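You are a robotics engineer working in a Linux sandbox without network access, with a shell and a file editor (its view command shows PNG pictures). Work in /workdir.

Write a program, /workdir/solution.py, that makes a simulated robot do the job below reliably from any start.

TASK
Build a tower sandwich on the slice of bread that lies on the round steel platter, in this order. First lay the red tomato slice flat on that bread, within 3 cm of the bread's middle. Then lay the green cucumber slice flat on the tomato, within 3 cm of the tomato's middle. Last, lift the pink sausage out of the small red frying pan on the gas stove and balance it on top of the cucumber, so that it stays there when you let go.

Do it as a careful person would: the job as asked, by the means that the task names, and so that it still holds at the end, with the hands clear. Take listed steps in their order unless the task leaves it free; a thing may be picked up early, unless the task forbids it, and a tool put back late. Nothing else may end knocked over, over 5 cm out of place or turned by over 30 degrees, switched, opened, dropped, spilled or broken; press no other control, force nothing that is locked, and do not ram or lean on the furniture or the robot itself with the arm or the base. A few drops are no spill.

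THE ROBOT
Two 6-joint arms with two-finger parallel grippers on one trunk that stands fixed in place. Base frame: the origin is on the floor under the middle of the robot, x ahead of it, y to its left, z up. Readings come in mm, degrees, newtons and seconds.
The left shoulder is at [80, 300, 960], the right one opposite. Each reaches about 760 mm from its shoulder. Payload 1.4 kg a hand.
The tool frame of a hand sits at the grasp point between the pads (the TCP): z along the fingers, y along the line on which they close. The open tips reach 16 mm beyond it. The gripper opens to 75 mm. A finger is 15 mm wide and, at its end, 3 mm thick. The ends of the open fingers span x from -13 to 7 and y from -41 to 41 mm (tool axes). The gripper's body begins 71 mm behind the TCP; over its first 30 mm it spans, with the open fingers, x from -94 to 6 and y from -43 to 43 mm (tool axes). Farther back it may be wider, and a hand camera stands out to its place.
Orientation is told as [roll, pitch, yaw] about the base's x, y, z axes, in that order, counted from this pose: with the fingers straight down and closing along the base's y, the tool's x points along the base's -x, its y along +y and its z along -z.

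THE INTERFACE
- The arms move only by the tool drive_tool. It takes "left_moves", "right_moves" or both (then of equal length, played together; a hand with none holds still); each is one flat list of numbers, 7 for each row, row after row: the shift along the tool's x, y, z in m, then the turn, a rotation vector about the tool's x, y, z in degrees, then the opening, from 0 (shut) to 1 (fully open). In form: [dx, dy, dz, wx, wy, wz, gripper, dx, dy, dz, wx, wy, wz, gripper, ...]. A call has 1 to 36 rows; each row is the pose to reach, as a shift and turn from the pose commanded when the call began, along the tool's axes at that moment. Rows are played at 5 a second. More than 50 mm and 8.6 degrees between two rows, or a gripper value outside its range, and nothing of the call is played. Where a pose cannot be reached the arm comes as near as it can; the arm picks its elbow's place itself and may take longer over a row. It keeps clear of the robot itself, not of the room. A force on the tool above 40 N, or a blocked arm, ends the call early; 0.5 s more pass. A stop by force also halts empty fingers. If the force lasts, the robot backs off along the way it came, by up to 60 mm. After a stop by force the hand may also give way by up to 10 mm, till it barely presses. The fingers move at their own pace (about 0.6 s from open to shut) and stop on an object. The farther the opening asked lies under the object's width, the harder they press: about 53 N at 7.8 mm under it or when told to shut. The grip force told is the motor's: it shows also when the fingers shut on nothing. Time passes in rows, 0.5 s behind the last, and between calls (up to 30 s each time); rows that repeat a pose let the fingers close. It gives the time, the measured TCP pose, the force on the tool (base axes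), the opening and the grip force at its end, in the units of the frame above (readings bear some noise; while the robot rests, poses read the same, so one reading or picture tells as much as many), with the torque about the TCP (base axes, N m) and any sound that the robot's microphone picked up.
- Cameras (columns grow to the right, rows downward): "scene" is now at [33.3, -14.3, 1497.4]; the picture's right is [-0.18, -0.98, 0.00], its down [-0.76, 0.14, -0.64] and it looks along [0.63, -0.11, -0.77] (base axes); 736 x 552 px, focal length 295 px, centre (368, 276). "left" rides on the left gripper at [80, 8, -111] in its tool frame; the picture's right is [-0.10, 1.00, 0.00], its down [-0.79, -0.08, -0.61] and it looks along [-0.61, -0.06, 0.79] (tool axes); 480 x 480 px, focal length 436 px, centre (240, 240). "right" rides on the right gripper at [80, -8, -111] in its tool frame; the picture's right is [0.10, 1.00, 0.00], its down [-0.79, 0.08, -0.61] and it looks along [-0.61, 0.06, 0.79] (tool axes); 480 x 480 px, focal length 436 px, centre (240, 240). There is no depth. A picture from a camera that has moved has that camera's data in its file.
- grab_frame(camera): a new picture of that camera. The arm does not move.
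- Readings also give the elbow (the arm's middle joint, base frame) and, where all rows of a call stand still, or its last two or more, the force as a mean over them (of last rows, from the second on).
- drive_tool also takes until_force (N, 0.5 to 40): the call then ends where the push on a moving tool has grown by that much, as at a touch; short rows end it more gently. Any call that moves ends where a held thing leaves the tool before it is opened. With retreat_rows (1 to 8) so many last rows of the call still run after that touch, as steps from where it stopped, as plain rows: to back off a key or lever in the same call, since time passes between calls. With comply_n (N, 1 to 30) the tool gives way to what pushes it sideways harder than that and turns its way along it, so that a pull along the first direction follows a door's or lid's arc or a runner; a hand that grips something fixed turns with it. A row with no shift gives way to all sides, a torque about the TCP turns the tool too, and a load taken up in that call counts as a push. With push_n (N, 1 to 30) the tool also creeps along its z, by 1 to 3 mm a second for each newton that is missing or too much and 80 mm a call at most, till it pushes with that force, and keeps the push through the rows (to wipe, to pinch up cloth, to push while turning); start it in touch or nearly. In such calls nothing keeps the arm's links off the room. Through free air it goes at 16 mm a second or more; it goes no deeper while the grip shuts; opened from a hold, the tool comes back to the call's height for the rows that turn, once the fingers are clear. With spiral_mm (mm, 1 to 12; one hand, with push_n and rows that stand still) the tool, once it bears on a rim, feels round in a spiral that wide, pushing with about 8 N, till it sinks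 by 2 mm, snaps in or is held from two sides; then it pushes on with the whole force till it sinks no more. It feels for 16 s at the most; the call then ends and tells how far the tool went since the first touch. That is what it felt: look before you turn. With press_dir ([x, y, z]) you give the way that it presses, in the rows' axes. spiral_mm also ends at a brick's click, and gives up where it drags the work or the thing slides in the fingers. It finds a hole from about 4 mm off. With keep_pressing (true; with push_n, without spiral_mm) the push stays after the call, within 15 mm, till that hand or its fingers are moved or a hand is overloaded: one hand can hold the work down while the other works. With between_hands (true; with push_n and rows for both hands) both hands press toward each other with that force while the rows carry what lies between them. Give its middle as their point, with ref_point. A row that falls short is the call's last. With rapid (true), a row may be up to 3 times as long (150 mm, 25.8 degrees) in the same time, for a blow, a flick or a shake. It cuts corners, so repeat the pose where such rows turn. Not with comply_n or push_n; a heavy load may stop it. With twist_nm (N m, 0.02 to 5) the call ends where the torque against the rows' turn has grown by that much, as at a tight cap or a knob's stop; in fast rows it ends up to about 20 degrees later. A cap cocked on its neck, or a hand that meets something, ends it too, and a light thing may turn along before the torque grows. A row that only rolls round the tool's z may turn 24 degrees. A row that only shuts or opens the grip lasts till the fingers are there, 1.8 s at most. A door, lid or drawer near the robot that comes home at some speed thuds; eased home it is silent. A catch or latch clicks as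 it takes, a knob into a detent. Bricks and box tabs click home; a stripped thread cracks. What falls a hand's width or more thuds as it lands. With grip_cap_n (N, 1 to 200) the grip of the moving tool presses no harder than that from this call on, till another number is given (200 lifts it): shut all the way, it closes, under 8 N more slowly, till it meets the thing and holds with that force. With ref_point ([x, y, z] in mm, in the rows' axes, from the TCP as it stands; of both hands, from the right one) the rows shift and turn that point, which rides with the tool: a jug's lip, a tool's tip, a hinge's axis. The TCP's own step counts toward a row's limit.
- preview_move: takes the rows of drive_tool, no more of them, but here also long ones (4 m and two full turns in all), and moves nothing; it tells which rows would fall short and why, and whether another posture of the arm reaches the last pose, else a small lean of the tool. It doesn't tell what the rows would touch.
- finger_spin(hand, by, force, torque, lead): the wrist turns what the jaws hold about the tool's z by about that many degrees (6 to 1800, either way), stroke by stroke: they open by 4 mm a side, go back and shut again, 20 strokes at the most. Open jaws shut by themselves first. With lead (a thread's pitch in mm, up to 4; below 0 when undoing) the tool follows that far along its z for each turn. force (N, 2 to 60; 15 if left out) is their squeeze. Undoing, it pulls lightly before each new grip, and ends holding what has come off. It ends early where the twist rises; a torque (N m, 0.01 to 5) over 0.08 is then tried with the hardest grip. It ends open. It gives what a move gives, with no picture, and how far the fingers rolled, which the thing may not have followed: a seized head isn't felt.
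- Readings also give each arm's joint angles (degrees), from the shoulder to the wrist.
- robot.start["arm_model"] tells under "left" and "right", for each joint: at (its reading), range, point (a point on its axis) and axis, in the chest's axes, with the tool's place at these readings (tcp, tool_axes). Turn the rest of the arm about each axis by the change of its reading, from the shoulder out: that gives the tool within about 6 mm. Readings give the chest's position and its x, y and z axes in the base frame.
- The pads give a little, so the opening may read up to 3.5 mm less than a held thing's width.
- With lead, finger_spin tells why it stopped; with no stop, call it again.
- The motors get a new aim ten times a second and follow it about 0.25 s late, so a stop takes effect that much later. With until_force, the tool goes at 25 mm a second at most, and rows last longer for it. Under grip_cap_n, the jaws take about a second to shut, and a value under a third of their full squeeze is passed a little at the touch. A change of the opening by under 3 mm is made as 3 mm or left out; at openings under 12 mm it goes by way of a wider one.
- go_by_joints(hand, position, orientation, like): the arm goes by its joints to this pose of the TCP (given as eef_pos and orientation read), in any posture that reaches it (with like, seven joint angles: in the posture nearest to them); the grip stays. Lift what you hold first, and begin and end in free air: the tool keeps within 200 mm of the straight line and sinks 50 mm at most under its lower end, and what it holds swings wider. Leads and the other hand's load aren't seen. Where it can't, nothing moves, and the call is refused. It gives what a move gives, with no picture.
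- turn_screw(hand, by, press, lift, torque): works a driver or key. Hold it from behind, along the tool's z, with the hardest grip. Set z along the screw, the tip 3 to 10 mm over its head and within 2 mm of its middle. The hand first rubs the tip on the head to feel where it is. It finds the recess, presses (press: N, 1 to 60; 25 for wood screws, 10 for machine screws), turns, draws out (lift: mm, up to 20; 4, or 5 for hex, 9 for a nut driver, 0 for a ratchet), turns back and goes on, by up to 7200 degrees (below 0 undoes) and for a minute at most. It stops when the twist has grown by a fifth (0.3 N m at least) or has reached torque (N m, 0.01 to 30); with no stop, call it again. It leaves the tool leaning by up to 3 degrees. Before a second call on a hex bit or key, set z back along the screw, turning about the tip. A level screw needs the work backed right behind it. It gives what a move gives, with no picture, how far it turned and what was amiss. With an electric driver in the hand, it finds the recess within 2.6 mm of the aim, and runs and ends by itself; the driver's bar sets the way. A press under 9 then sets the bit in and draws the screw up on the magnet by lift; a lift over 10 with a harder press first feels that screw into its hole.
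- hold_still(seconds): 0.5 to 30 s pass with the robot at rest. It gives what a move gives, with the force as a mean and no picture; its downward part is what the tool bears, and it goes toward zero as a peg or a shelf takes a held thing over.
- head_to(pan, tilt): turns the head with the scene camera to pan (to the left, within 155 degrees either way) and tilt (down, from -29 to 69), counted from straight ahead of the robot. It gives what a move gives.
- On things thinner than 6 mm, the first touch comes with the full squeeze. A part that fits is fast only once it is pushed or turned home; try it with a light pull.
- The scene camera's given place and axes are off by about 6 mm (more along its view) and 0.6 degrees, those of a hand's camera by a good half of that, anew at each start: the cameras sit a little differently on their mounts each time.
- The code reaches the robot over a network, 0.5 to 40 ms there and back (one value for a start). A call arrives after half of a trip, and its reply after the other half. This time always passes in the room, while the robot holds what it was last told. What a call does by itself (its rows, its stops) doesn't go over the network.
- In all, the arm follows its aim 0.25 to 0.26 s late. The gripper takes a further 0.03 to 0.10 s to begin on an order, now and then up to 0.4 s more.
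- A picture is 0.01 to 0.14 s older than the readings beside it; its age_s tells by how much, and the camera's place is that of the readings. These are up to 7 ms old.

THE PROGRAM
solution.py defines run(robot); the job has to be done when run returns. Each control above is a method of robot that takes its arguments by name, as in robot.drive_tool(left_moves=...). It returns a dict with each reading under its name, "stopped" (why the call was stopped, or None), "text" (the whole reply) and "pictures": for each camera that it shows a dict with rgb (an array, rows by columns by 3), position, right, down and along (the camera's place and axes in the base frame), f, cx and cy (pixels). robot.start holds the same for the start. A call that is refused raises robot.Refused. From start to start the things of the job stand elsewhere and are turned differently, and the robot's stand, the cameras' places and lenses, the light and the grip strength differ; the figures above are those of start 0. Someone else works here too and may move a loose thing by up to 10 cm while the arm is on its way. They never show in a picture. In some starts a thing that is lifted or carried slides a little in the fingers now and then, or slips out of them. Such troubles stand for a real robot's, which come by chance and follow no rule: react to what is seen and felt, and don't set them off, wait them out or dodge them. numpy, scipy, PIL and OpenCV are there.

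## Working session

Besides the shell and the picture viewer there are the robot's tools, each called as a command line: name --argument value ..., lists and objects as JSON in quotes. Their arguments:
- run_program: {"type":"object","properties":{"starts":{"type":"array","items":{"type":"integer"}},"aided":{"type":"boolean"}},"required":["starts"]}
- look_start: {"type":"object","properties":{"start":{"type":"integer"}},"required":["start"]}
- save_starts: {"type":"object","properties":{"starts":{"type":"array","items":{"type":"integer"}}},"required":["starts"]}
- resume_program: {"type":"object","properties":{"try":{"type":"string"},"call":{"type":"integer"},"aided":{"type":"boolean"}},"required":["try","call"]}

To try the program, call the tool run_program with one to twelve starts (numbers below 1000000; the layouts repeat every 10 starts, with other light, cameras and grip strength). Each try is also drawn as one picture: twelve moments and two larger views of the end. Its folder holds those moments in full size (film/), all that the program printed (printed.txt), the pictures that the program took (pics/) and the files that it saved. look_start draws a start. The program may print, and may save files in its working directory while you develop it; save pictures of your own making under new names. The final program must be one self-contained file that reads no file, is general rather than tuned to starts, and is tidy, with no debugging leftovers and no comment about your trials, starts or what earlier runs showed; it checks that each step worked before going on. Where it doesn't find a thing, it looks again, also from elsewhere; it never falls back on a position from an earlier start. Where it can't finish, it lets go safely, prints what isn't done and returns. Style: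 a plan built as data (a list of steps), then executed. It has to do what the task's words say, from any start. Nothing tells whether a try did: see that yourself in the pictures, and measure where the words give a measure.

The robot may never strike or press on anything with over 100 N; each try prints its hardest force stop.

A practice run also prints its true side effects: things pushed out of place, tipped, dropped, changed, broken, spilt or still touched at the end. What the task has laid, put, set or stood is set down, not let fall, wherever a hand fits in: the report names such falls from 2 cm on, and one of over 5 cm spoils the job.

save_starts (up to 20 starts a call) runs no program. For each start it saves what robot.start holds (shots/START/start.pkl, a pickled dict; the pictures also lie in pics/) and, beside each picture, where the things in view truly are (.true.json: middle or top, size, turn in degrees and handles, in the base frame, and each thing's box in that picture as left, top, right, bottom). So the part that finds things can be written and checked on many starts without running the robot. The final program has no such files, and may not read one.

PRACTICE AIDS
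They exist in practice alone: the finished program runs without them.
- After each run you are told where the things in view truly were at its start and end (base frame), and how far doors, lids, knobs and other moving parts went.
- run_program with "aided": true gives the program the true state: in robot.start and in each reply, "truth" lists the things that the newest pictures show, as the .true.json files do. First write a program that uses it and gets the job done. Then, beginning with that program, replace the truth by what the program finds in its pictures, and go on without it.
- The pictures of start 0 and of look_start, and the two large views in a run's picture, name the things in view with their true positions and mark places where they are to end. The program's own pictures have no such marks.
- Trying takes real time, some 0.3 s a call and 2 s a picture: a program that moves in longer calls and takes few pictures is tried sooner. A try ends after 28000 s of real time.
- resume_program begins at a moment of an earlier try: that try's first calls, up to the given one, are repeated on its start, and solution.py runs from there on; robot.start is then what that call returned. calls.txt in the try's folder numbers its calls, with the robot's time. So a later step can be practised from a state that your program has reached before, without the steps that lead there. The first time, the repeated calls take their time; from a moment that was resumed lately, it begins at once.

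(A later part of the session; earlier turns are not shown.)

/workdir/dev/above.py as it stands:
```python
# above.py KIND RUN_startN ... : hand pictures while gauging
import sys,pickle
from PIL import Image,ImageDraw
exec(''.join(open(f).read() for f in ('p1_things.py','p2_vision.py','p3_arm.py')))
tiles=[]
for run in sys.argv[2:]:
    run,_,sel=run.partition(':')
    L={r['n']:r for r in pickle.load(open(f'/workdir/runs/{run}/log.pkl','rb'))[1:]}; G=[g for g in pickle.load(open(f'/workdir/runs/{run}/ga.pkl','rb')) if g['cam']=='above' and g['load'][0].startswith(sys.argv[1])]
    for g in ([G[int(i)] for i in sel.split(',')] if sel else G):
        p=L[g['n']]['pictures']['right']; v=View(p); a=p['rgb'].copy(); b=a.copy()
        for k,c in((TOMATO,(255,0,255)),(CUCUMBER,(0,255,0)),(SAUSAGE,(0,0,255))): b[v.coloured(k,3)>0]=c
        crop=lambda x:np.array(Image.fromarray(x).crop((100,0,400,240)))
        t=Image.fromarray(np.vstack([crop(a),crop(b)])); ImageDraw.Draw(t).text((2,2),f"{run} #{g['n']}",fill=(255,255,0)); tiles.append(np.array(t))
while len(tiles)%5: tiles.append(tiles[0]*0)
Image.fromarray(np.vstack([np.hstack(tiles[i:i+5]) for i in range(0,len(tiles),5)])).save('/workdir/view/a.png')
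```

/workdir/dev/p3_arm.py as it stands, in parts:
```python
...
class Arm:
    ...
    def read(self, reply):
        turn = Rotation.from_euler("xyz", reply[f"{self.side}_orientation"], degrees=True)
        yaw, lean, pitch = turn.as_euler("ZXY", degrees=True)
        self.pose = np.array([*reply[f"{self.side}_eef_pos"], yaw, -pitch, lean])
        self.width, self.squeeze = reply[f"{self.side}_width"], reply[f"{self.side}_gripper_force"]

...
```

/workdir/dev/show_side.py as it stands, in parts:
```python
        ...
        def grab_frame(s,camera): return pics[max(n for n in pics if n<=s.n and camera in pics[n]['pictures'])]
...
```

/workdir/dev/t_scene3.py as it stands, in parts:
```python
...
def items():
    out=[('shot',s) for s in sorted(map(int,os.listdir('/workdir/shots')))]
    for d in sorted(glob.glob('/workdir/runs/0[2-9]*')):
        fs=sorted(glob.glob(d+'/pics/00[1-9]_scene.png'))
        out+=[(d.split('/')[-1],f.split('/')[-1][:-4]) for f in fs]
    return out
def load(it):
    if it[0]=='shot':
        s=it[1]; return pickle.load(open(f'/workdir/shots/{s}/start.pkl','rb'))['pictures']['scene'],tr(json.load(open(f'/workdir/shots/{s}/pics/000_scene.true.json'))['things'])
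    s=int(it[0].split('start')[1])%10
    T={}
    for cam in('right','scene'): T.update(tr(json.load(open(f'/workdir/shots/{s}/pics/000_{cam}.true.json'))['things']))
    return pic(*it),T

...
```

```bash
cd /workdir; for d in runs/05[3-9]*; do echo "$d: $(head -c 300 $d/printed.txt | tr '\n' '|') $(head -2 $d/calls.txt | tr '\n' '|') $(wc -l < $d/calls.txt)"; done; grep -h EXP runs/05[135]*/debug.txt | cut -c1-260 | head -70
```

```text
runs/053_start570:  1 4.9 s drive_tool|2 9.3 s drive_tool| 65
runs/053_start572:  1 4.3 s drive_tool|2 8.2 s drive_tool| 44
runs/053_start573:  1 5.0 s drive_tool|2 9.3 s drive_tool| 36
runs/053_start574:  1 4.9 s drive_tool|2 8.7 s drive_tool| 41
runs/053_start576:  1 5.0 s drive_tool|2 9.5 s drive_tool| 142
runs/053_start577:  1 4.9 s drive_tool|2 8.7 s drive_tool| 34
runs/054_start580:  1 4.3 s drive_tool|2 8.3 s drive_tool| 69
runs/054_start582:  1 5.0 s drive_tool|2 9.3 s drive_tool| 43
runs/054_start583:  1 4.3 s drive_tool|2 8.7 s drive_tool| 77
runs/054_start584:  1 5.0 s drive_tool|2 8.7 s drive_tool| 53
runs/054_start586:  1 4.9 s drive_tool|2 9.2 s drive_tool| 97
runs/054_start587:  1 5.0 s drive_tool|2 9.3 s drive_tool| 88
runs/055_start591:  1 5.0 s drive_tool|2 9.3 s drive_tool| 342
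runs/055_start596:  1 5.1 s drive_tool|2 9.4 s drive_tool| 50
runs/056_start1005: start {'stopped': None, 't': 184.7, 'right_eef_pos': [614.1, -345.4, 1055.4], 'right_orientation': [-0.2, -40.3, -4.8], 'right_ft_force': [-6.6, 0.0, -0.8], 'right_torque': [0.01, -0.11, -0.02], 'right_width': 47.1, 'right_gripper_force': 0.1, 'right_joint angles': [-4.6, 50.6, 0.0, 19.5, 69.6, 90.3 1 4.3 s drive_tool|2 8.8 s drive_tool| 131
runs/057_start1005: start [184.7, [614.1, -345.4, 1055.4], [-0.2, -40.3, -4.8], [-6.6, 0.0, -0.8], [-4.6, 50.6, 0.0, 19.5, 69.6, 90.3, 0.1], None]|None [ 480.8 -342.2 1086.4] [ 0.9776 -0.0251 -0.209 ] 0.025 ['stopped', 'text', 'taken', 'truth', 'pictures']|None [ 480.6 -342.2 1084.6] [ 0.9764 -0.0252 -0.2145] 0.038 |No 1 4.3 s drive_tool|2 8.8 s drive_tool| 141
runs/058_start1005:  1 4.3 s drive_tool|2 8.8 s drive_tool| 138
runs/059_start1005:  1 4.5 s drive_tool|2 7.0 s drive_tool| 73
runs/059_start600:  1 4.5 s drive_tool|2 6.9 s drive_tool| 73
runs/059_start601:  1 4.0 s drive_tool|2 6.3 s drive_tool| 73
runs/059_start604:  1 3.8 s drive_tool|2 6.1 s drive_tool| 73
runs/059_start605:  1 4.0 s drive_tool|2 6.3 s drive_tool| 73
runs/059_start610:  1 4.5 s drive_tool|2 6.9 s drive_tool| 73
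EXP 40.5 39.1/5 40.3/1! 40.7/2 39.1/5 40.3/2! 40.7/2! 39.1/5 40.3/2! 40.7/1 39.1/5 40.7/2! 40.7/2 39.1/5 40.7/2! 39.1/5! 40.7/2! 39.1/6! 40.7/2! 39.1/5! 40.7/2! 39.1/5! 40.7/2! 39.5/5! 40.7/2 39.5/5! 40.7/2 39.5/5! 40.7/2 39.5/5! 40.7/2
EXP 1row 40.3/3 39.5/5! 40.3/4 39.1/5! 39.1/5! 39.5/4! 39.9/3 39.1/6! 39.1/6! 39.5/5! 39.9/3 39.1/5! 39.1/5! 39.5/5! 40.3/3 39.5/0! 39.5/0 39.5/0
EXP 40.5 39.2/5 40.4/2! 40.8/1 39.2/5 40.4/2! 40.8/1 40.8/0 40.8/0 40.8/0
EXP 1row 39.8/0 39.8/0 39.8/0
EXP cap4 39.9 39.6/4 38.5/8! 40.0/3! 39.6/4 38.5/8! 40.0/3! 40.3/0 39.2/0 39.2/0
EXP cap4 shut 34.0/8 34.0/8 33.7/7 34.0/5 34.8/4 34.4/4 33.7/6 34.4/3 33.3/6 32.6/8 32.9/5 32.6/7 33.3/4 32.6/6 32.9/5 32.6/8 32.9/5 32.6/7 32.9/5 32.9/5 32.9/5 32.9/5 32.9/4 32.6/8 32.9/5 32.9/5 32.2/7 32.2/7 32.9/4 32.9/5
EXP cap4 39.9 40.5/2 38.4/9! 38.1/10! 39.8/4 39.3/4 39.8/2! 39.5/4 39.2/4 39.8/3! 40.0/2! 38.9/6 38.9/5 40.2/2 40.3/0 38.4/0 39.3/0
EXP cap4 shut 34.9/3 34.6/4 35.0/3 33.6/8 35.1/3 34.2/5 34.9/3 33.5/6 33.6/5 32.8/7 33.0/5 33.0/5 32.3/6 33.0/4 32.8/5 31.9/7 32.1/5 32.2/5 32.8/3 31.5/7 29.8/0! 30.8/0 30.8/0
EXP cap4 shut 19 39.3/5(2.9) 39.3/5(2.7) 37.8/6(2.7) 38.2/6(2.9) 38.9/3(2.8) 38.6/3(2.7) 38.4/4(2.9) 38.0/6(2.9) 38.9/3(2.7) 38.4/4(2.9) 38.2/5(2.7) 38.9/3(2.9) ... 38.9/3(2.9) 38.6/3(2.8) 38.4/4(2.7) 37.2/6(2.9) 36.5/7(2.7) 35.9/6(3.1) 36.3/5(2.9) 36.3/4(3.1)
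EXP cap2 shut 10 39.8/4(2.7) 40.1/2(2.7) 38.1/6(3.0) 36.4/6(3.2) 37.7/2(2.9) 38.1/2(3.0) 35.9/6(3.2) 34.7/6(3.6) 35.4/4(2.9) 35.9/3(2.9) ... 38.1/6(3.0) 36.4/6(3.2) 37.7/2(2.9) 38.1/2(3.0) 35.9/6(3.2) 34.7/6(3.6) 35.4/4(2.9) 35.9/3(2.9)
EXP 50->40.3 6 40.6/3 39.4/6! 40.2/0! 40.2/0 40.2/0 40.2/0 ... 40.6/3 39.4/6! 40.2/0! 40.2/0 40.2/0 40.2/0
EXP 44.5->41.2 6 41.1/2 41.1/1 41.1/0 41.1/0 41.1/0 41.1/0 ... 41.1/2 41.1/1 41.1/0 41.1/0 41.1/0 41.1/0
EXP 50->39 59 39.7/4 39.5/4 39.0/6! 39.5/4 39.3/4 39.0/6! 39.5/4 39.3/4 39.0/6! 39.7/4 39.5/4(1.7) 39.1/6! ... 39.5/4 39.5/4 39.5/5 39.1/7! 39.1/0! 39.1/0 39.1/0 39.1/0
EXP cap8 shut 4 35.1/6(2.9) 34.6/7(3.0) 35.3/5(3.1) 34.6/7(3.0) ... 35.1/6(2.9) 34.6/7(3.0) 35.3/5(3.1) 34.6/7(3.0)
EXP down -0.9/7!(1.0) 0.4/2(1.3) 0.2/3!(1.1) 0.2/2 0.4/2(1.2) 0.4/2 0.4/2(1.2) 0.4/2(1.3) 0.4/2(1.3) 0.0/3!(0.9)>0.2/3 0.4/2(1.2) 0.2/2 0.4/2(1.2) 0.2/2(1.2)
EXP rapid -0.8/5(1.3) -0.8/5(1.2) -0.8/5!(0.9) -0.8/6 -0.9/6(1.2) -0.9/6(1.2) -0.8/5 -0.9/6(1.3) -0.9/5(1.2) -0.8/5(1.2) -0.8/6(1.2) -0.9/6!(0.9) -0.8/6(1.2) -0.8/6
EXP left -0.8/5!(0.9) -0.9/6(1.2) -0.8/5 -0.8/5 -0.9/6 -0.8/6!(0.9) -0.8/5!(0.9) -0.9/6(1.3) -0.8/6(1.2) -0.9/6(1.2) -0.9/6(1.2) -0.8/5!(0.9) -0.9/6(1.2) -0.9/6(1.2)
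EXP cap20 -0.8/5(1.3) -0.8/5(1.2) -0.9/6(1.3) -0.8/5 -0.8/5! -0.8/5(1.2) -0.8/5(1.3) -0.8/6(1.3) -0.8/5!(1.0) -0.8/6! -0.9/6!(1.0) -0.8/5!(0.9) -0.9/6!(0.9) -0.9/6(1.2)
EXP cap1 -0.2/3!(1.0) 0.6/1 -0.2/3(1.2) -0.2/3!(1.0) -0.2/3!(1.0) -0.2/3! -0.2/3!(1.0) -0.2/3!(0.9) 0.6/2(1.2) -0.2/4!(1.0) -0.2/4(1.2) -0.2/3!(1.0) -0.2/3! 0.6/2(1.3)
EXP down -0.2/0!(1.1)X 0.3/0(1.2)X
EXP rapid 0.1/0(1.2)X
EXP left 0.2/7!(1.0)
EXP cap20 -0.6/5!(1.1)>-0.1/0
EXP cap1 -0.1/0(1.3)X
```

```bash
cd /workdir/dev; cat pics2.py; python3 pics2.py 062_start1013 4 400 72-133
```

```text
# pics2.py run cols size a-b ... : sheet from the saved pictures of a run
import sys,glob,numpy as np,pics
from PIL import Image
run=sys.argv[1]; sel=[(int(x.split('-')[0]),int(x.split('-')[-1])) for x in sys.argv[4:]]
it=[(f.split('/')[-1][:-4],np.array(Image.open(f).convert('RGB'))) for f in sorted(glob.glob(f'/workdir/runs/{run}/pics/*.png')) if any(a<=int(f.split('/')[-1][:3])<=b for a,b in sel)]
pics.sheet(it,int(sys.argv[2]),int(sys.argv[3]))
```

```bash
cd /workdir; cat > solution.py <<'E'
def run(robot):
    s = robot.start
    print({k: s[k] for k in ('t', 'stopped', 'right_eef_pos', 'right_orientation', 'right_ft_force', 'right_width', 'right_gripper_force')})
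    print([(t['name'], t['centre'], t.get('size')) for t in robot.grab_frame(camera='right').get('truth') or [] if 'cucumber' in t['name']])
E
diff <(sed -n '/^class Done/,$p' runs/053_start570/solution.py) <(sed -n '/^class Done/,$p' runs/054_start580/solution.py); sed -n '/^class Done/,$p' runs/053_start570/solution.py; grep -h -v -E "^ *#|DOWN|sight|VIEW|PATH|GRIP|recog" runs/05[34]*/debug.txt | cut -c1-250 | head -40
```

```text
12,13c12,13
<         out.append(f'{w}/{f:.0f}{s}' + (f'({t:.1f})' if t > 0.2 * len(ws) + 0.85 else '')); none = none + 1 if f < 0.45 or w < 37 else 0
<         if none >= 4: break
---
>         out.append(f'{w}/{f:.0f}{s}' + (f'({t:.1f})' if t > 0.2 * len(ws) + 0.85 else '')); none = none + 1 if f < 0.3 else 0
>         if none >= 5: break
26,28c26,28
< SCHEDS = {0: ('cap4 shut', [50], [0] * 8, dict(grip_cap_n=4)), 2: ('cap2 shut', [50], [0] * 8, dict(grip_cap_n=2)),
<           3: ('50->40.3', [50], [40.3] * 3, {}), 4: ('44.5->41.2', [47.7, 44.5], [41.2] * 3, {}),
<           6: ('50->39', [50], [39] * 3, {}), 7: ('cap8 shut', [50], [0] * 8, dict(grip_cap_n=7))}
---
> SCHEDS = {0: ('44.1->40.9', [47.3, 44.1], [40.9] * 3, {}), 2: ('43.1->38.7', [46.3, 43.1], [38.7] * 3, {}),
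>           3: ('42->38.9', [48.4, 45.2, 42.1], [38.9] * 3, {}), 4: ('41.5->38.4', [47.9, 44.7, 41.5], [38.4] * 3, {}),
>           6: ('46->38', [46], [38] * 3, {}), 7: ('68->39', [68], [39] * 4, {})}
class Done(Exception): pass
def _pinch(arm, kind):
    def go(ws, **k):
        t = LOG[-1]['t']
        r = arm.robot.drive_tool(right_moves=[x for w in ws for x in [0, 0, 0, 0, 0, 0, w / 75]], **k)
        return r['right_width'], r['right_gripper_force'], '!' if r['stopped'] else '', r['t'] - t
    go([52] * 2)
    name, pre, ws, k = SCHED; out = []; none = 0
    for n in range(120):
        for w in pre: go([w] * 2, **k)
        w, f, s, t = go(ws, **k)
        out.append(f'{w}/{f:.0f}{s}' + (f'({t:.1f})' if t > 0.2 * len(ws) + 0.85 else '')); none = none + 1 if f < 0.45 or w < 37 else 0
        if none >= 4: break
    dbg('EXP', name, len(out), ' '.join(out[:12]), '...', ' '.join(out[-8:]))
    go([60] * 2); arm.opening = 60
    raise Done
Arm.pinch = _pinch
def _run(robot):
    cook = Cook(robot); cook.left_arm.swing(cook.PARKED_LEFT)
    cook.survey(PLAN[0])
    global SCHED
    layout = np.abs(np.array([[410, -439], [452, -552], [363, -488], [360, -377], [491, -456], [412, -505], [381, -441], [473, -439], [224, -364], [343, -414]]) - TRUTH[TOMATO][:2]).sum(axis=1).argmin()
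    SCHED = SCHEDS[layout]
    try: cook.pick_up(CUCUMBER, cook.top_of(BREAD))
    except Done: cook.lift(CUCUMBER)
SCHEDS = {0: ('cap4 shut', [50], [0] * 8, dict(grip_cap_n=4)), 2: ('cap2 shut', [50], [0] * 8, dict(grip_cap_n=2)),
          3: ('50->40.3', [50], [40.3] * 3, {}), 4: ('44.5->41.2', [47.7, 44.5], [41.2] * 3, {}),
          6: ('50->39', [50], [39] * 3, {}), 7: ('cap8 shut', [50], [0] * 8, dict(grip_cap_n=7))}
EXP cap4 shut 19 39.3/5(2.9) 39.3/5(2.7) 37.8/6(2.7) 38.2/6(2.9) 38.9/3(2.8) 38.6/3(2.7) 38.4/4(2.9) 38.0/6(2.9) 38.9/3(2.7) 38.4/4(2.9) 38.2/5(2.7) 38.9/3(2.9) ... 38.9/3(2.9) 38.6/3(2.8) 38.4/4(2.7) 37.2/6(2.9) 36.5/7(2.7) 35.9/6(3.1) 36.3/5(2.9) 3
EXP cap2 shut 10 39.8/4(2.7) 40.1/2(2.7) 38.1/6(3.0) 36.4/6(3.2) 37.7/2(2.9) 38.1/2(3.0) 35.9/6(3.2) 34.7/6(3.6) 35.4/4(2.9) 35.9/3(2.9) ... 38.1/6(3.0) 36.4/6(3.2) 37.7/2(2.9) 38.1/2(3.0) 35.9/6(3.2) 34.7/6(3.6) 35.4/4(2.9) 35.9/3(2.9)
EXP 50->40.3 6 40.6/3 39.4/6! 40.2/0! 40.2/0 40.2/0 40.2/0 ... 40.6/3 39.4/6! 40.2/0! 40.2/0 40.2/0 40.2/0
EXP 44.5->41.2 6 41.1/2 41.1/1 41.1/0 41.1/0 41.1/0 41.1/0 ... 41.1/2 41.1/1 41.1/0 41.1/0 41.1/0 41.1/0
EXP 50->39 59 39.7/4 39.5/4 39.0/6! 39.5/4 39.3/4 39.0/6! 39.5/4 39.3/4 39.0/6! 39.7/4 39.5/4(1.7) 39.1/6! ... 39.5/4 39.5/4 39.5/5 39.1/7! 39.1/0! 39.1/0 39.1/0 39.1/0
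EXP cap8 shut 4 35.1/6(2.9) 34.6/7(3.0) 35.3/5(3.1) 34.6/7(3.0) ... 35.1/6(2.9) 34.6/7(3.0) 35.3/5(3.1) 34.6/7(3.0)
EXP 44.1->40.9 12 41.2/0 41.2/0 39.2/5 39.2/5 39.2/5 39.2/5 39.2/4 41.2/0(1.7) 41.2/0 41.2/0 41.2/0 41.0/0 ... 39.2/5 39.2/5 39.2/4 41.2/0(1.7) 41.2/0 41.2/0 41.2/0 41.0/0
EXP 43.1->38.7 5 39.0/0! 39.0/0 39.0/0 39.0/0 39.0/0 ... 39.0/0! 39.0/0 39.0/0 39.0/0 39.0/0
EXP 42->38.9 13 38.7/6! 39.0/6! 39.0/6! 39.0/6! 39.0/7! 39.0/7! 39.4/4 39.4/5 39.0/0! 39.0/0 39.0/0 39.0/0 ... 39.0/7! 39.4/4 39.4/5 39.0/0! 39.0/0 39.0/0 39.0/0 39.0/0
EXP 41.5->38.4 7 38.4/2! 38.6/2 38.7/0(1.7) 38.7/0 38.7/0 38.7/0 38.7/0 ... 38.4/2! 38.6/2 38.7/0(1.7) 38.7/0 38.7/0 38.7/0 38.7/0
EXP 46->38 37 39.0/6 39.1/6 39.1/5 39.1/5 39.1/6 39.1/5 39.1/5 39.1/6(1.5) 39.1/6 39.1/5 39.1/5 39.0/5 ... 38.5/5 38.6/5 38.3/6(1.5) 38.4/0!(1.6) 38.4/0 38.4/0 38.4/0 38.4/0
EXP 68->39 32 38.6/8! 39.3/4 39.1/6! 38.6/8! 39.3/5 38.6/7! 39.1/6! 38.9/7! 38.9/6! 38.9/6! 38.9/6! 38.6/8! ... 39.3/4 38.9/7! 39.1/6! 39.6/0! 39.6/0 39.6/0 39.6/0 39.6/0
```

resume_program --try "062_start1013" --call 79 --aided true

```text
start 1013: the program ran to its end; ended at 104 s after 1 calls; force stops 0; side effects: cucumber broken; picture: runs/063_start1013/film.png
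truly, at the start (base frame, mm): slice of tomato middle [360.0, -377.0, 804.0], turned 162.0 degrees; slice of bread middle [368.0, -27.0, 824.0]; slice of cucumber middle [320.0, -220.0, 817.0], turned 180.0 degrees; chopping board middle [363.0, -88.0, 807.0], turned 180.0 degrees; right press dial middle [511.0, -115.0, 864.0], turned to 0.0 degrees (shut 0.0, open 240.0); steel platter middle [368.0, -25.0, 825.0], turned 180.0 degrees; left press dial middle [511.0, 150.0, 864.0], turned to 0.0 degrees (shut 0.0, open 240.0); red frying pan middle [551.0, -320.0, 920.0], turned 174.0 degrees; drip tray middle [529.0, 46.0, 915.0], turned 180.0 degrees; slice of bread middle [618.0, 113.0, 1004.0]; slice of bread middle [619.0, 114.0, 991.0]; slice of bread middle [619.0, 113.0, 979.0]; slice of bread middle [619.0, 113.0, 966.0]; cartridge lever middle [505.0, -507.0, 828.0], slid to 30.0 (shut 0.0, open 30.0); gas stove middle [651.0, -429.0, 844.0], turned 180.0 degrees; slice of bread middle [562.0, 537.0, 810.0]
truly, at the end (base frame, mm): slice of tomato middle [368.0, -24.0, 835.0], turned -92.0 degrees; slice of bread middle [368.0, -27.0, 824.0]; slice of cucumber middle [317.0, -220.0, 817.0], turned 180.0 degrees; sausage middle [638.0, -348.0, 903.0]; chopping board middle [363.0, -88.0, 807.0], turned 180.0 degrees; steel platter middle [368.0, -25.0, 825.0], turned 180.0 degrees; right press dial middle [511.0, -115.0, 864.0], turned to 0.0 degrees (shut 0.0, open 240.0); left press dial middle [511.0, 150.0, 864.0], turned to 0.0 degrees (shut 0.0, open 240.0); drip tray middle [529.0, 46.0, 915.0], turned 180.0 degrees; red frying pan middle [551.0, -320.0, 920.0], turned 174.0 degrees; slice of bread middle [619.0, 113.0, 979.0]; slice of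 bread middle [619.0, 113.0, 966.0]; slice of bread middle [619.0, 114.0, 991.0]; slice of bread middle [618.0, 113.0, 1004.0]; gas stove middle [651.0, -429.0, 844.0], turned 180.0 degrees; left press lid middle [717.0, 166.0, 1051.0], turned to 17.5 degrees (shut 0.0, open 42.0)
truly, parts that move: right press dial turns from 0 (shut) to 240 (open) degrees: 0 at the start, 0 to 0 on the way, 0 at the end; left press dial turns from 0 (shut) to 240 (open) degrees: 0 at the start, 0 to 0 on the way, 0 at the end; cartridge lever slides from 0 (shut) to 30 (open) mm: 30 at the start, 30 to 30 on the way, 30 at the end; right press lid turns from 0 (shut) to 42 (open) degrees: 20.5 at the start, 20.5 to 20.5 on the way, 20.5 at the end; stove knob turns from 0 (shut) to 150 (open) degrees: 0 at the start, 0 to 0 on the way, 0 at the end; right counter drawer slides from 0 (shut) to 380 (open) mm: 0 at the start, 0 to 0 on the way, 0 at the end; left press lid turns from 0 (shut) to 42 (open) degrees: 17.5 at the start, 17.5 to 17.5 on the way, 17.5 at the end
{'t': 103.9, 'stopped': 'stopped in row 3 (right hand): the held thing left the tool; the commanded pose is now the measured one', 'right_eef_pos': [310.9, -226.3, 829.0], 'right_orientation': [0.4, 0.4, 76.8], 'right_ft_force': [0.7, -0.2, 1.7], 'right_width': 40.2, 'right_gripper_force': 0.1}
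[('slice of cucumber', [317.0, -220.0, 817.0], [42.0, 42.0, 6.0])]
```

```bash
cd /workdir; cat > solution.py <<'E'
import numpy as np, pickle
def run(robot):
    rng = np.random.default_rng(1); L = []; cmd = 75.0; sign = 1
    for n in range(900):
        u = rng.random()
        if u < 0.2: pass
        elif u < 0.8 and 35 < cmd < 66: cmd += rng.uniform(-9, 6)
        else: cmd = rng.uniform(40, 65)
        rows = int(rng.choice([1, 1, 2, 3])); move = n >= 600
        sign = -sign
        r = robot.drive_tool(right_moves=[0, 0, 0.001 * sign * move, 0, 0, 0, cmd / 75] * rows)
        L.append((cmd, rows, move, r['t'], r['right_width'], r['right_gripper_force']))
        if n < 6: print(r['text'])
    pickle.dump(L, open('walk.pkl', 'wb'))
E
```

```text
(no output)
```

run_program --starts '[616]' --aided true

```text
start 616: the program ran to its end; ended at 881 s after 900 calls; force stops 0; side effects: none; picture: runs/064_start616/film.png
truly, at the start (base frame, mm): slice of tomato middle [381.0, -441.0, 804.0], turned -97.0 degrees; slice of bread middle [418.0, 23.0, 824.0]; slice of cucumber middle [370.0, -170.0, 817.0], turned 180.0 degrees; sausage middle [688.0, -298.0, 903.0]; steel platter middle [418.0, 25.0, 825.0], turned 180.0 degrees; chopping board middle [413.0, -38.0, 807.0], turned 180.0 degrees; drip tray middle [579.0, 96.0, 915.0], turned 180.0 degrees; right press dial middle [561.0, -65.0, 864.0], turned to 0.0 degrees (shut 0.0, open 240.0); left press dial middle [561.0, 200.0, 864.0], turned to 0.0 degrees (shut 0.0, open 240.0); red frying pan middle [601.0, -270.0, 920.0], turned 174.0 degrees; stove knob middle [554.0, -525.0, 846.0], turned to 0.0 degrees (shut 0.0, open 150.0); drink jug middle [402.0, -630.0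, 883.0], turned 180.0 degrees; slice of bread middle [668.0, 163.0, 1004.0]; gas stove middle [701.0, -379.0, 844.0], turned 180.0 degrees
truly, at the end (base frame, mm): slice of tomato middle [381.0, -441.0, 804.0], turned -97.0 degrees; slice of bread middle [418.0, 23.0, 824.0]; slice of cucumber middle [370.0, -170.0, 817.0], turned 180.0 degrees; sausage middle [688.0, -298.0, 903.0]; steel platter middle [418.0, 25.0, 825.0], turned 180.0 degrees; chopping board middle [413.0, -38.0, 807.0], turned 180.0 degrees; drip tray middle [579.0, 96.0, 915.0], turned 180.0 degrees; right press dial middle [561.0, -65.0, 864.0], turned to 0.0 degrees (shut 0.0, open 240.0); left press dial middle [561.0, 200.0, 864.0], turned to 0.0 degrees (shut 0.0, open 240.0); red frying pan middle [601.0, -270.0, 920.0], turned 174.0 degrees; cartridge lever middle [555.0, -457.0, 828.0], slid to 30.0 (shut 0.0, open 30.0); stove knob middle [554.0, -525.0, 846.0], turned to 0.0 degrees (shut 0.0, open 150.0); drink jug middle [402.0, -630.0, 883.0], turned 180.0 degrees; slice of bread middle [668.0, 163.0, 1004.0]; gas stove middle [701.0, -379.0, 844.0], turned 180.0 degrees
truly, parts that move: right press dial turns from 0 (shut) to 240 (open) degrees: 0 at the start, 0 to 0 on the way, 0 at the end; left press dial turns from 0 (shut) to 240 (open) degrees: 0 at the start, 0 to 0 on the way, 0 at the end; stove knob turns from 0 (shut) to 150 (open) degrees: 0 at the start, 0 to 0 on the way, 0 at the end; cartridge lever slides from 0 (shut) to 30 (open) mm: 30 at the start, 30 to 30 on the way, 30 at the end
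: [-7.7, 58.4]
t: 3.5
left_eef_pos: [269.0, 51.2, 1014.6]
left_orientation: [0.1, -0.5, -0.2]
left_ft_force: [0.3, 0.9, -1.1]
left_mean force: [0.08, 0.0, -0.09]
left_torque: [0.0, -0.03, 0.0]
left_width: 75.1
left_gripper_force: 0.0
left_joint angles: [44.7, 18.9, 0.0, 74.5, 86.3, 90.4, 44.5]
left_elbow: [134.9, 226.0, 1210.0]
right_eef_pos: [299.0, -256.9, 1013.8]
right_orientation: [0.3, -0.1, -0.2]
right_ft_force: [0.3, 0.0, 0.5]
right_mean force: [-0.1, 0.19, 0.02]
right_torque: [-0.01, 0.01, -0.02]
right_width: 42.9
right_gripper_force: 0.0
right_joint angles: [8.4, 3.3, 0.0, 93.5, 83.0, 89.7, 8.6]
right_elbow: [95.0, -295.0, 1224.1]
right joints allow a turn about the tool's z of: [110.0, -130.0]
chest position: [0.1, 0.1, 959.9]
chest axes: [[1.0, 0.0, 0.0], [0.0, 1.0, 0.0], [0.0, 0.0, 1.0]]
head pan, tilt: [-7.7, 58.4]
t: 4.6
left_eef_pos: [269.0, 51.2, 1014.6]
left_orientation: [0.1, -0.5, -0.2]
left_ft_force: [0.5, 0.4, 0.4]
left_mean force: [-0.06, 0.08, -0.11]
left_torque: [-0.01, 0.0, -0.01]
left_width: 75.1
left_gripper_force: 0.1
left_joint angles: [44.7, 18.9, 0.0, 74.5, 86.3, 90.4, 44.5]
left_elbow: [134.9, 226.0, 1210.0]
right_eef_pos: [299.0, -256.9, 1013.8]
right_orientation: [0.3, -0.1, -0.2]
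right_ft_force: [-0.5, -0.9, 0.6]
right_mean force: [0.3, -0.41, -0.01]
right_torque: [-0.03, -0.02, -0.03]
right_width: 42.9
right_gripper_force: 0.1
right_joint angles: [8.4, 3.3, 0.0, 93.5, 83.0, 89.7, 8.6]
right_elbow: [95.0, -295.0, 1224.1]
right joints allow a turn about the tool's z of: [110.0, -130.0]
chest position: [0.1, 0.1, 959.9]
chest axes: [[1.0, 0.0, 0.0], [0.0, 1.0, 0.0], [0.0, 0.0, 1.0]]
head pan, tilt: [-7.7, 58.4]
t: 5.5
left_eef_pos: [269.0, 51.2, 1014.6]
left_orientation: [0.1, -0.5, -0.2]
left_ft_force: [0.5, 0.3, -0.2]
left_mean force: [-0.05, 0.51, -0.23]
left_torque: [0.0, 0.02, 0.01]
left_width: 75.1
left_gripper_force: 0.0
left_joint angles: [44.7, 18.9, 0.0, 74.5, 86.3, 90.4, 44.5]
left_elbow: [134.9, 226.0, 1210.0]
right_eef_pos: [299.0, -256.9, 1013.8]
right_orientation: [0.3, -0.1, -0.2]
right_ft_force: [0.7, 0.1, 0.8]
right_mean force: [-0.19, -0.15, -0.36]
right_torque: [0.0, -0.03, 0.02]
right_width: 37.0
right_gripper_force: 0.1
right_joint angles: [8.4, 3.3, 0.0, 93.5, 83.0, 89.7, 8.6]
right_elbow: [95.0, -295.0, 1224.1]
right joints allow a turn about the tool's z of: [110.0, -130.0]
chest position: [0.1, 0.1, 959.9]
chest axes: [[1.0, 0.0, 0.0], [0.0, 1.0, 0.0], [0.0, 0.0, 1.0]]
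head pan, tilt: [-7.7, 58.4]
```

```bash
cd /workdir; cp dev/final_062.py solution.py; cat > dev/walk.py <<'E'
import pickle,numpy as np,sys
from PIL import Image,ImageDraw
L=np.array(pickle.load(open(sys.argv[1],'rb')),float)
cmd,rows,move,t,w,f=L.T
d=cmd[1:]-w[:-1]; e=w[1:]-cmd[1:]; dc=cmd[1:]-cmd[:-1]
W,H=700,300
im=Image.new('RGB',(2*W,3*H),'white'); D=ImageDraw.Draw(im)
for i,r in enumerate((1,2,3)):
    for j,m in enumerate((0,1)):
        ox,oy=j*W+W/2,i*H+H/2
        for x in range(-12,13,3): D.line([ox+x*27,oy-140,ox+x*27,oy+140],fill=(220,220,220)); D.text((ox+x*27,oy+130),str(x),fill='black')
        for y in range(-3,4): D.line([ox-340,oy-y*42,ox+340,oy-y*42],fill=(220,220,220)); D.text((ox-345,oy-y*42),str(y),fill='black')
        D.text((ox-300,oy-140),f'rows {r} move {m}',fill='black')
        for k in np.flatnonzero((rows[1:]==r)&(move[1:]==m)):
            x=ox+np.clip(d[k],-12.5,12.5)*27; y=oy-e[k]*42
            D.ellipse([x-2,y-2,x+2,y+2],fill='red' if dc[k]==0 else 'blue')
im.save('/workdir/view/a.png')
E
python3 dev/walk.py runs/064_start616/walk.pkl
```

```text
(no output)
```

View /workdir/view/a.png

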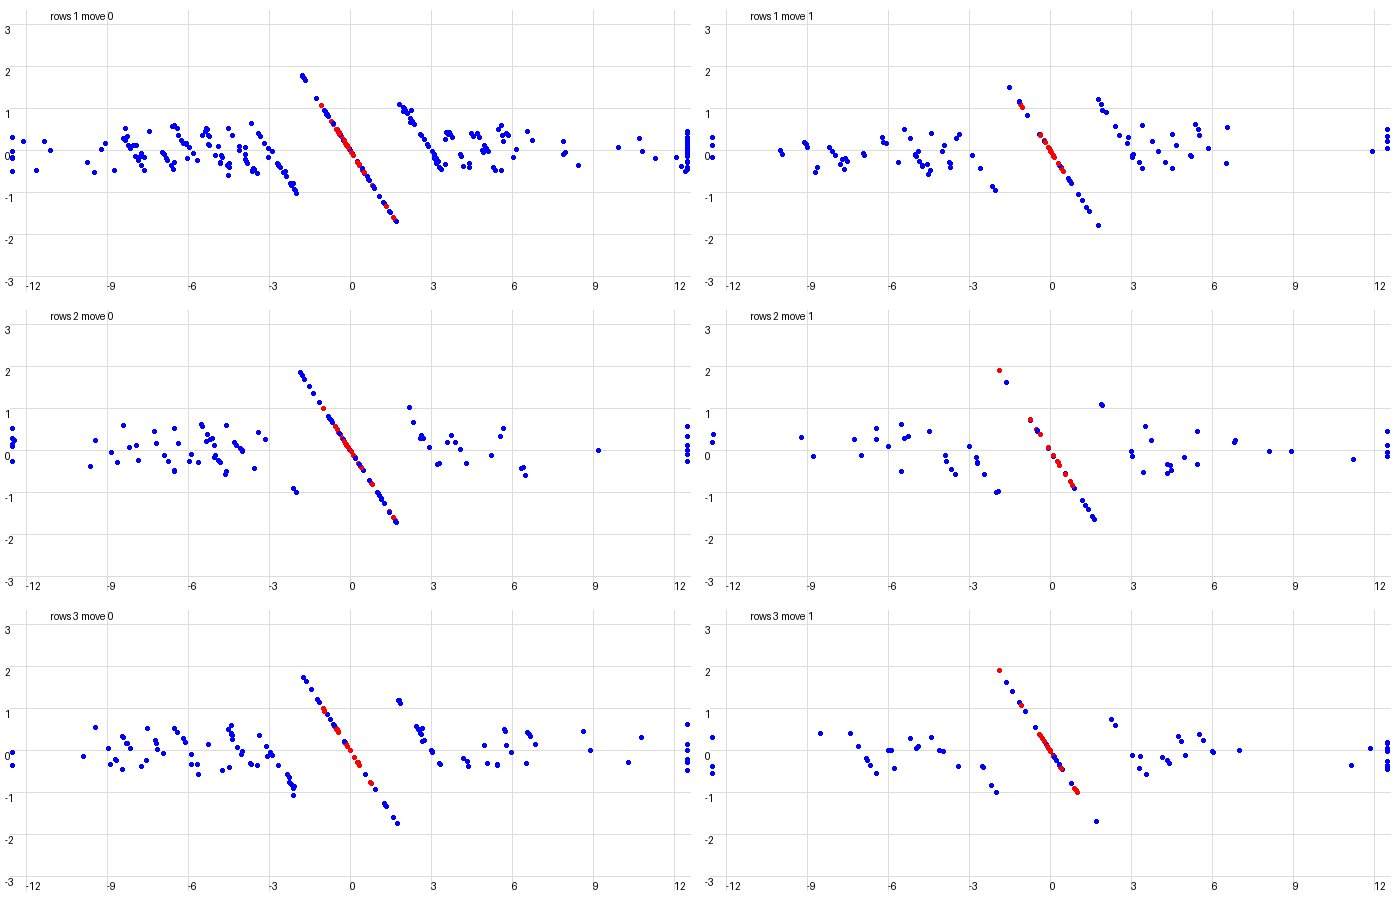

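```bash
cd /workdir; python3 - <<'E'
import pickle,numpy as np,collections
L=np.array(pickle.load(open('runs/064_start616/walk.pkl','rb')),float)
cmd,rows,move,t,w,f=L.T
print(sorted(collections.Counter(w.tolist()).items())[:60])
d=cmd[1:]-w[:-1]; ok=np.abs(d)>3.3
c=cmd[1:][ok]; ww=w[1:][ok]; s=np.sign(d[ok]); i=np.argsort(c)
print(' '.join(f'{c[k]:.1f}{"v" if s[k]<0 else "^"}{ww[k]}' for k in i if 37<c[k]<46))
E
python3 - <<'E'
import pickle,glob,re,numpy as np
for d in sorted(glob.glob('/workdir/runs/06[01]*')+glob.glob('/workdir/runs/04[6-9]*')):
    try: R=pickle.load(open(d+'/log.pkl','rb'))[1:]
    except: continue
    L=open(d+'/debug.txt').read().split('\n'); R={r['n']:r for r in R}
    for i,l in enumerate(L):
        if l.startswith('PINCH cuc'):
            j=max(k for k in range(i) if L[k].startswith('DOWN'))
            ns=sorted({int(m[1]) for x in L[j:i] for m in [re.match(r' *#(\d+) ',x)] if m})
            print(d[-13:],' '.join(f"{R[n]['right_width']}/{R[n]['right_gripper_force']:.1f}{'!' if R[n]['stopped'] else ''}" for n in ns)); break
E
```

```text
[(28.1, 2), (28.9, 2), (30.0, 3), (31.1, 1), (32.1, 8), (32.9, 8), (34.0, 6), (35.1, 11), (35.9, 15), (37.0, 8), (38.1, 19), (38.9, 23), (40.0, 22), (41.0, 35), (42.1, 36), (42.9, 41), (44.0, 42), (45.1, 34), (45.9, 29), (47.0, 28), (48.1, 32), (48.9, 24), (50.0, 29), (51.0, 31), (52.1, 20), (52.9, 34), (54.0, 43), (55.1, 36), (55.9, 34), (57.0, 44), (58.1, 14), (59.1, 35), (59.9, 28), (61.0, 28), (62.1, 22), (62.9, 21), (64.0, 35), (65.1, 5), (65.9, 2), (67.0, 3), (68.0, 4), (69.1, 2), (69.9, 1)]
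37.1v37.0 37.1v37.0 37.2v37.0 37.3v37.0 37.3v37.0 37.6v38.1 37.6v38.1 37.7v38.1 37.8v38.1 37.9v38.1 38.0v38.1 38.0v38.1 38.3v38.1 38.4v38.1 38.6v38.9 38.6v38.9 38.7v38.9 38.8v38.9 38.8v38.9 38.9v38.9 39.2v38.9 39.3v38.9 39.4v38.9 39.4v38.9 39.5v38.9 39.9v40.0 39.9v40.0 39.9v40.0 40.0^40.0 40.0v40.0 40.1v40.0 40.1^40.0 40.1v40.0 40.3v40.0 40.3v40.0 40.3v40.0 40.6v41.0 40.7v41.0 40.8^41.0 40.8^41.0 40.8v41.0 41.0v41.0 41.0^41.0 41.0v41.0 41.1v41.0 41.1^41.0 41.1v41.0 41.1v41.0 41.1v41.0 41.3v41.0 41.4v41.0 41.4v41.0 41.4v41.0 41.5v41.0 41.5v41.0 41.5v42.1 41.6v42.1 41.6v42.1 41.7^42.1 41.7^42.1 41.7v42.1 41.7^42.1 41.8v42.1 41.8v42.1 41.8v42.1 41.8v42.1 41.9v42.1 42.0v42.1 42.0v42.1 42.0v42.1 42.1^42.1 42.2v42.1 42.4v42.1 42.5v42.9 42.5v42.9 42.6v42.9 42.6^42.9 42.7v42.9 42.7^42.9 42.8^42.9 42.9^42.9 43.1v42.9 43.1^42.9 43.1v42.9 43.2^42.9 43.2^42.9 43.3v42.9 43.3^42.9 43.4v42.9 43.4v42.9 43.4v42.9 43.5v42.9 43.7v44.0 43.7v44.0 43.8v44.0 43.8v44.0 43.8v44.0 43.8v44.0 43.9^44.0 44.0^44.0 44.1v44.0 44.1v44.0 44.1v44.0 44.2v44.0 44.2^44.0 44.2v44.0 44.3v44.0 44.3v44.0 44.3v44.0 44.3v44.0 44.4v44.0 44.4^44.0 44.5v44.0 44.5^44.0 44.5v44.0 44.7v45.1 44.7^45.1 44.7v45.1 45.0v45.1 45.0v45.1 45.0v45.1 45.1^45.1 45.2v45.1 45.2v45.1 45.2^45.1 45.2v45.1 45.3v45.1 45.3^45.1 45.4v45.1 45.5v45.1 45.7v45.9 45.7^45.9 45.8v45.9 45.9^45.9 45.9^45.9
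/046_start481 68.2/0.5 49.3/0.0 46.2/0.1 43.4/0.1 39.2/6.0! 39.2/6.1
/046_start483 68.1/0.1 49.2/0.0 46.2/0.2 43.3/0.1 38.5/10.8! 38.5/10.3
/046_start486 68.2/0.1 49.3/0.0 46.2/0.0 43.1/0.0 39.1/5.9! 39.1/6.3
/046_start488 68.3/0.0 49.3/0.1 46.2/0.0 43.1/0.0 38.4/10.4! 38.4/10.4
/046_start492 68.0/0.1 49.0/0.1 46.4/0.1 43.3/0.1 39.1/5.6
/046_start497 68.1/0.0 50.0/0.1 45.9/0.1 42.9/0.1 39.2/6.3! 39.2/5.4
/047_start481 68.2/0.1 49.3/0.1 46.2/0.0 43.0/0.2 39.2/5.9 39.2/5.7
/047_start497 67.7/0.1 49.6/0.0 46.6/0.1 42.5/0.1 39.2/5.9! 39.2/6.4 39.2/6.1
/047_start501 68.2/0.1 49.2/0.1 46.2/0.0 43.2/0.0 39.0/6.1! 39.0/5.3 39.0/5.5
/047_start505 67.7/0.0 49.9/0.3 46.8/0.5 42.7/0.1 40.3/3.0 40.3/3.0
/047_start510 68.3/0.1 49.3/0.0 46.2/0.1 43.2/0.0 39.1/5.6 39.1/5.5
/047_start511 68.4/0.1 49.4/0.1 46.7/1.0 43.3/0.0 39.9/2.5! 39.9/2.8 39.9/2.7
/047_start514 68.2/0.1 49.2/0.1 46.2/0.2 43.4/0.3 38.9/6.6! 38.9/6.9 38.9/6.9
/047_start521 68.3/0.1 49.6/1.3 46.6/0.1 43.9/1.3 40.1/2.3 40.1/2.4
/048_start511 68.4/0.1 49.4/0.5 46.4/0.0 43.3/0.1 39.9/2.9! 39.9/2.9 39.9/3.1
/048_start530 67.9/0.1 49.8/0.0 45.9/0.0 42.8/0.0 40.2/2.2 40.3/2.1
/048_start531 69.0/0.0 49.2/0.8 46.2/0.1 43.2/0.2 39.0/6.1! 39.0/5.4 39.0/5.5
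/048_start532 68.1/0.0 48.9/0.2 46.0/0.2 42.9/0.0 38.2/9.4! 38.2/9.4 38.2/9.8
/048_start534 68.4/0.0 49.5/0.2 46.5/0.0 43.2/0.0 39.3/5.9 39.0/6.0
/048_start537 67.6/0.1 49.4/0.1 46.4/0.0 43.7/0.3 39.9/2.3! 39.9/2.7 39.9/3.1
/049_start540 67.9/0.2 49.9/0.1 45.9/0.0 43.1/0.1 39.1/6.0! 39.1/6.6 39.1/5.7
/049_start541 68.0/0.0 49.9/0.0 46.0/0.0 42.9/0.0 40.3/2.0 40.3/1.8 49.3/0.1 46.2/0.2 42.2/0.0 39.8/3.4 39.8/3.0
/049_start544 68.0/0.1 49.9/0.2 45.9/0.1 42.9/0.1 40.4/2.1 40.4/1.8 49.4/0.0 46.4/0.1 42.3/0.1 39.8/2.7 39.8/2.7
/049_start547 67.8/0.0 49.0/0.5 46.1/0.0 43.2/0.1 39.0/6.1! 39.0/6.3 39.0/6.4
/049_start552 67.9/0.0 49.9/0.0 46.0/0.0 42.9/0.2 40.3/2.6 40.3/2.0
061_start1005 68.2/0.1 49.0/0.2 46.2/1.1 43.1/0.2 39.4/5.9! 39.4/5.5 39.4/5.3
/061_start600 67.9/0.0 49.9/0.1 46.8/0.0 42.8/0.1 39.1/6.1! 39.1/6.3 39.1/6.3
/061_start601 68.2/0.0 49.1/0.8 46.4/0.2 43.3/0.1 39.0/5.5 39.0/6.0
/061_start604 68.2/0.3 49.3/0.1 46.3/0.0 43.4/0.6 38.9/6.4! 39.1/7.0 39.1/7.0
/061_start605 68.2/0.1 49.2/0.1 46.2/0.0 43.2/0.2 39.2/6.1! 39.2/6.4 39.2/6.6
/061_start606 68.3/0.2 49.2/0.1 46.2/0.4 43.2/0.1 39.2/5.6! 39.4/5.8 39.2/5.6
/061_start614 68.5/0.1 49.6/0.0 46.5/0.1 43.4/0.1 40.0/2.7! 40.0/2.5 40.0/3.1
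/061_start615 68.0/0.0 49.0/0.0 46.1/0.2 42.8/0.1 38.9/5.4! 38.9/5.1 38.9/4.9
```

```bash
cd /workdir; cat > solution.py <<'E'
import numpy as np, time
def run(robot):
    rng = np.random.default_rng(0)
    def go(w, rows=3, **k):
        r = robot.drive_tool(right_moves=[0, 0, 0, 0, 0, 0, w / 75] * rows, **k)
        return r['right_width'], r['right_gripper_force'], '!' if r['stopped'] else ''
    w = robot.start['right_width']; print('start', w)
    print('first', go(w - 2.1), go(w - 2.1))
    for name, n in (('w-2.1', 30), ('39.9', 30)):
        out = []
        for k in range(n):
            go(46.2); w = go(43.1)[0]; time.sleep(rng.uniform(0, 0.1))
            r = go(w - 2.1 if name == 'w-2.1' else 39.9)
            out.append(f'{r[0]}/{r[1]:.0f}{r[2]}')
            if r[1] < 0.5 and r[2]: break
        print(name, w, ' '.join(out))
E
```

```text
(no output)
```

resume_program --try "062_start1013" --call 78 --aided true

```text
start 1013: the program ran to its end; ended at 316 s after 182 calls; force stops 0; side effects: cucumber broken; picture: runs/065_start1013/film.png
truly, at the start (base frame, mm): slice of tomato middle [360.0, -377.0, 804.0], turned 162.0 degrees; slice of bread middle [368.0, -27.0, 824.0]; slice of cucumber middle [320.0, -220.0, 817.0], turned 180.0 degrees; chopping board middle [363.0, -88.0, 807.0], turned 180.0 degrees; right press dial middle [511.0, -115.0, 864.0], turned to 0.0 degrees (shut 0.0, open 240.0); steel platter middle [368.0, -25.0, 825.0], turned 180.0 degrees; left press dial middle [511.0, 150.0, 864.0], turned to 0.0 degrees (shut 0.0, open 240.0); red frying pan middle [551.0, -320.0, 920.0], turned 174.0 degrees; drip tray middle [529.0, 46.0, 915.0], turned 180.0 degrees; slice of bread middle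 [618.0, 113.0, 1004.0]; slice of bread middle [619.0, 114.0, 991.0]; slice of bread middle [619.0, 113.0, 979.0]; slice of bread middle [619.0, 113.0, 966.0]; cartridge lever middle [505.0, -507.0, 828.0], slid to 30.0 (shut 0.0, open 30.0); gas stove middle [651.0, -429.0, 844.0], turned 180.0 degrees; slice of bread middle [562.0, 537.0, 810.0]
truly, at the end (base frame, mm): slice of tomato middle [368.0, -24.0, 835.0], turned -92.0 degrees; slice of bread middle [368.0, -27.0, 824.0]; slice of cucumber middle [318.0, -223.0, 817.0], turned 179.0 degrees; sausage middle [638.0, -348.0, 903.0]; chopping board middle [362.0, -88.0, 807.0], turned 180.0 degrees; steel platter middle [367.0, -25.0, 825.0], turned 180.0 degrees; right press dial middle [511.0, -115.0, 864.0], turned to 0.0 degrees (shut 0.0, open 240.0); left press dial middle [511.0, 150.0, 864.0], turned to 0.0 degrees (shut 0.0, open 240.0); drip tray middle [529.0, 46.0, 915.0], turned 180.0 degrees; red frying pan middle [551.0, -320.0, 920.0], turned 174.0 degrees; slice of bread middle [619.0, 113.0, 979.0]; slice of bread middle [619.0, 113.0, 966.0]; slice of bread middle [619.0, 114.0, 991.0]; slice of bread middle [618.0, 113.0, 1004.0]; gas stove middle [651.0, -429.0, 844.0], turned 180.0 degrees; left press lid middle [717.0, 166.0, 1051.0], turned to 17.5 degrees (shut 0.0, open 42.0)
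truly, parts that move: right press dial turns from 0 (shut) to 240 (open) degrees: 0 at the start, 0 to 0 on the way, 0 at the end; left press dial turns from 0 (shut) to 240 (open) degrees: 0 at the start, 0 to 0 on the way, 0 at the end; cartridge lever slides from 0 (shut) to 30 (open) mm: 30 at the start, 30 to 30 on the way, 30 at the end; right press lid turns from 0 (shut) to 42 (open) degrees: 20.5 at the start, 20.5 to 20.5 on the way, 20.5 at the end; stove knob turns from 0 (shut) to 150 (open) degrees: 0 at the start, 0 to 0 on the way, 0 at the end; right counter drawer slides from 0 (shut) to 380 (open) mm: 0 at the start, 0 to 0 on the way, 0 at the end; left press lid turns from 0 (shut) to 42 (open) degrees: 17.5 at the start, 17.5 to 17.5 on the way, 17.5 at the end
start 42.8
first (40.2, 1.7, '') (40.2, 2.3, '')
w-2.1 43.2 40.6/2 40.8/1 40.2/2 40.4/2 40.8/1 40.0/2 40.4/2 40.6/2 40.8/1 40.2/2 40.4/2 40.8/1 40.8/0 40.2/3 40.4/2 40.8/2 40.2/3 40.4/2 40.8/1 40.0/3 40.4/2 40.8/2 40.0/3 40.4/2 40.8/1 40.0/3 40.4/2 40.8/2 40.0/3 40.4/2
39.9 42.8 39.0/7 39.2/6 38.8/7 39.0/6 39.2/7 39.2/7 39.2/6 38.8/6! 39.6/0 39.6/0 39.6/0 39.6/0 39.6/0 39.6/0 39.6/0 39.6/0 39.6/0 39.6/0 39.6/0 39.6/0 39.6/0 39.6/0 39.6/0 39.6/0 39.6/0 39.6/0 39.6/0 39.6/0 39.6/0 39.6/0
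```

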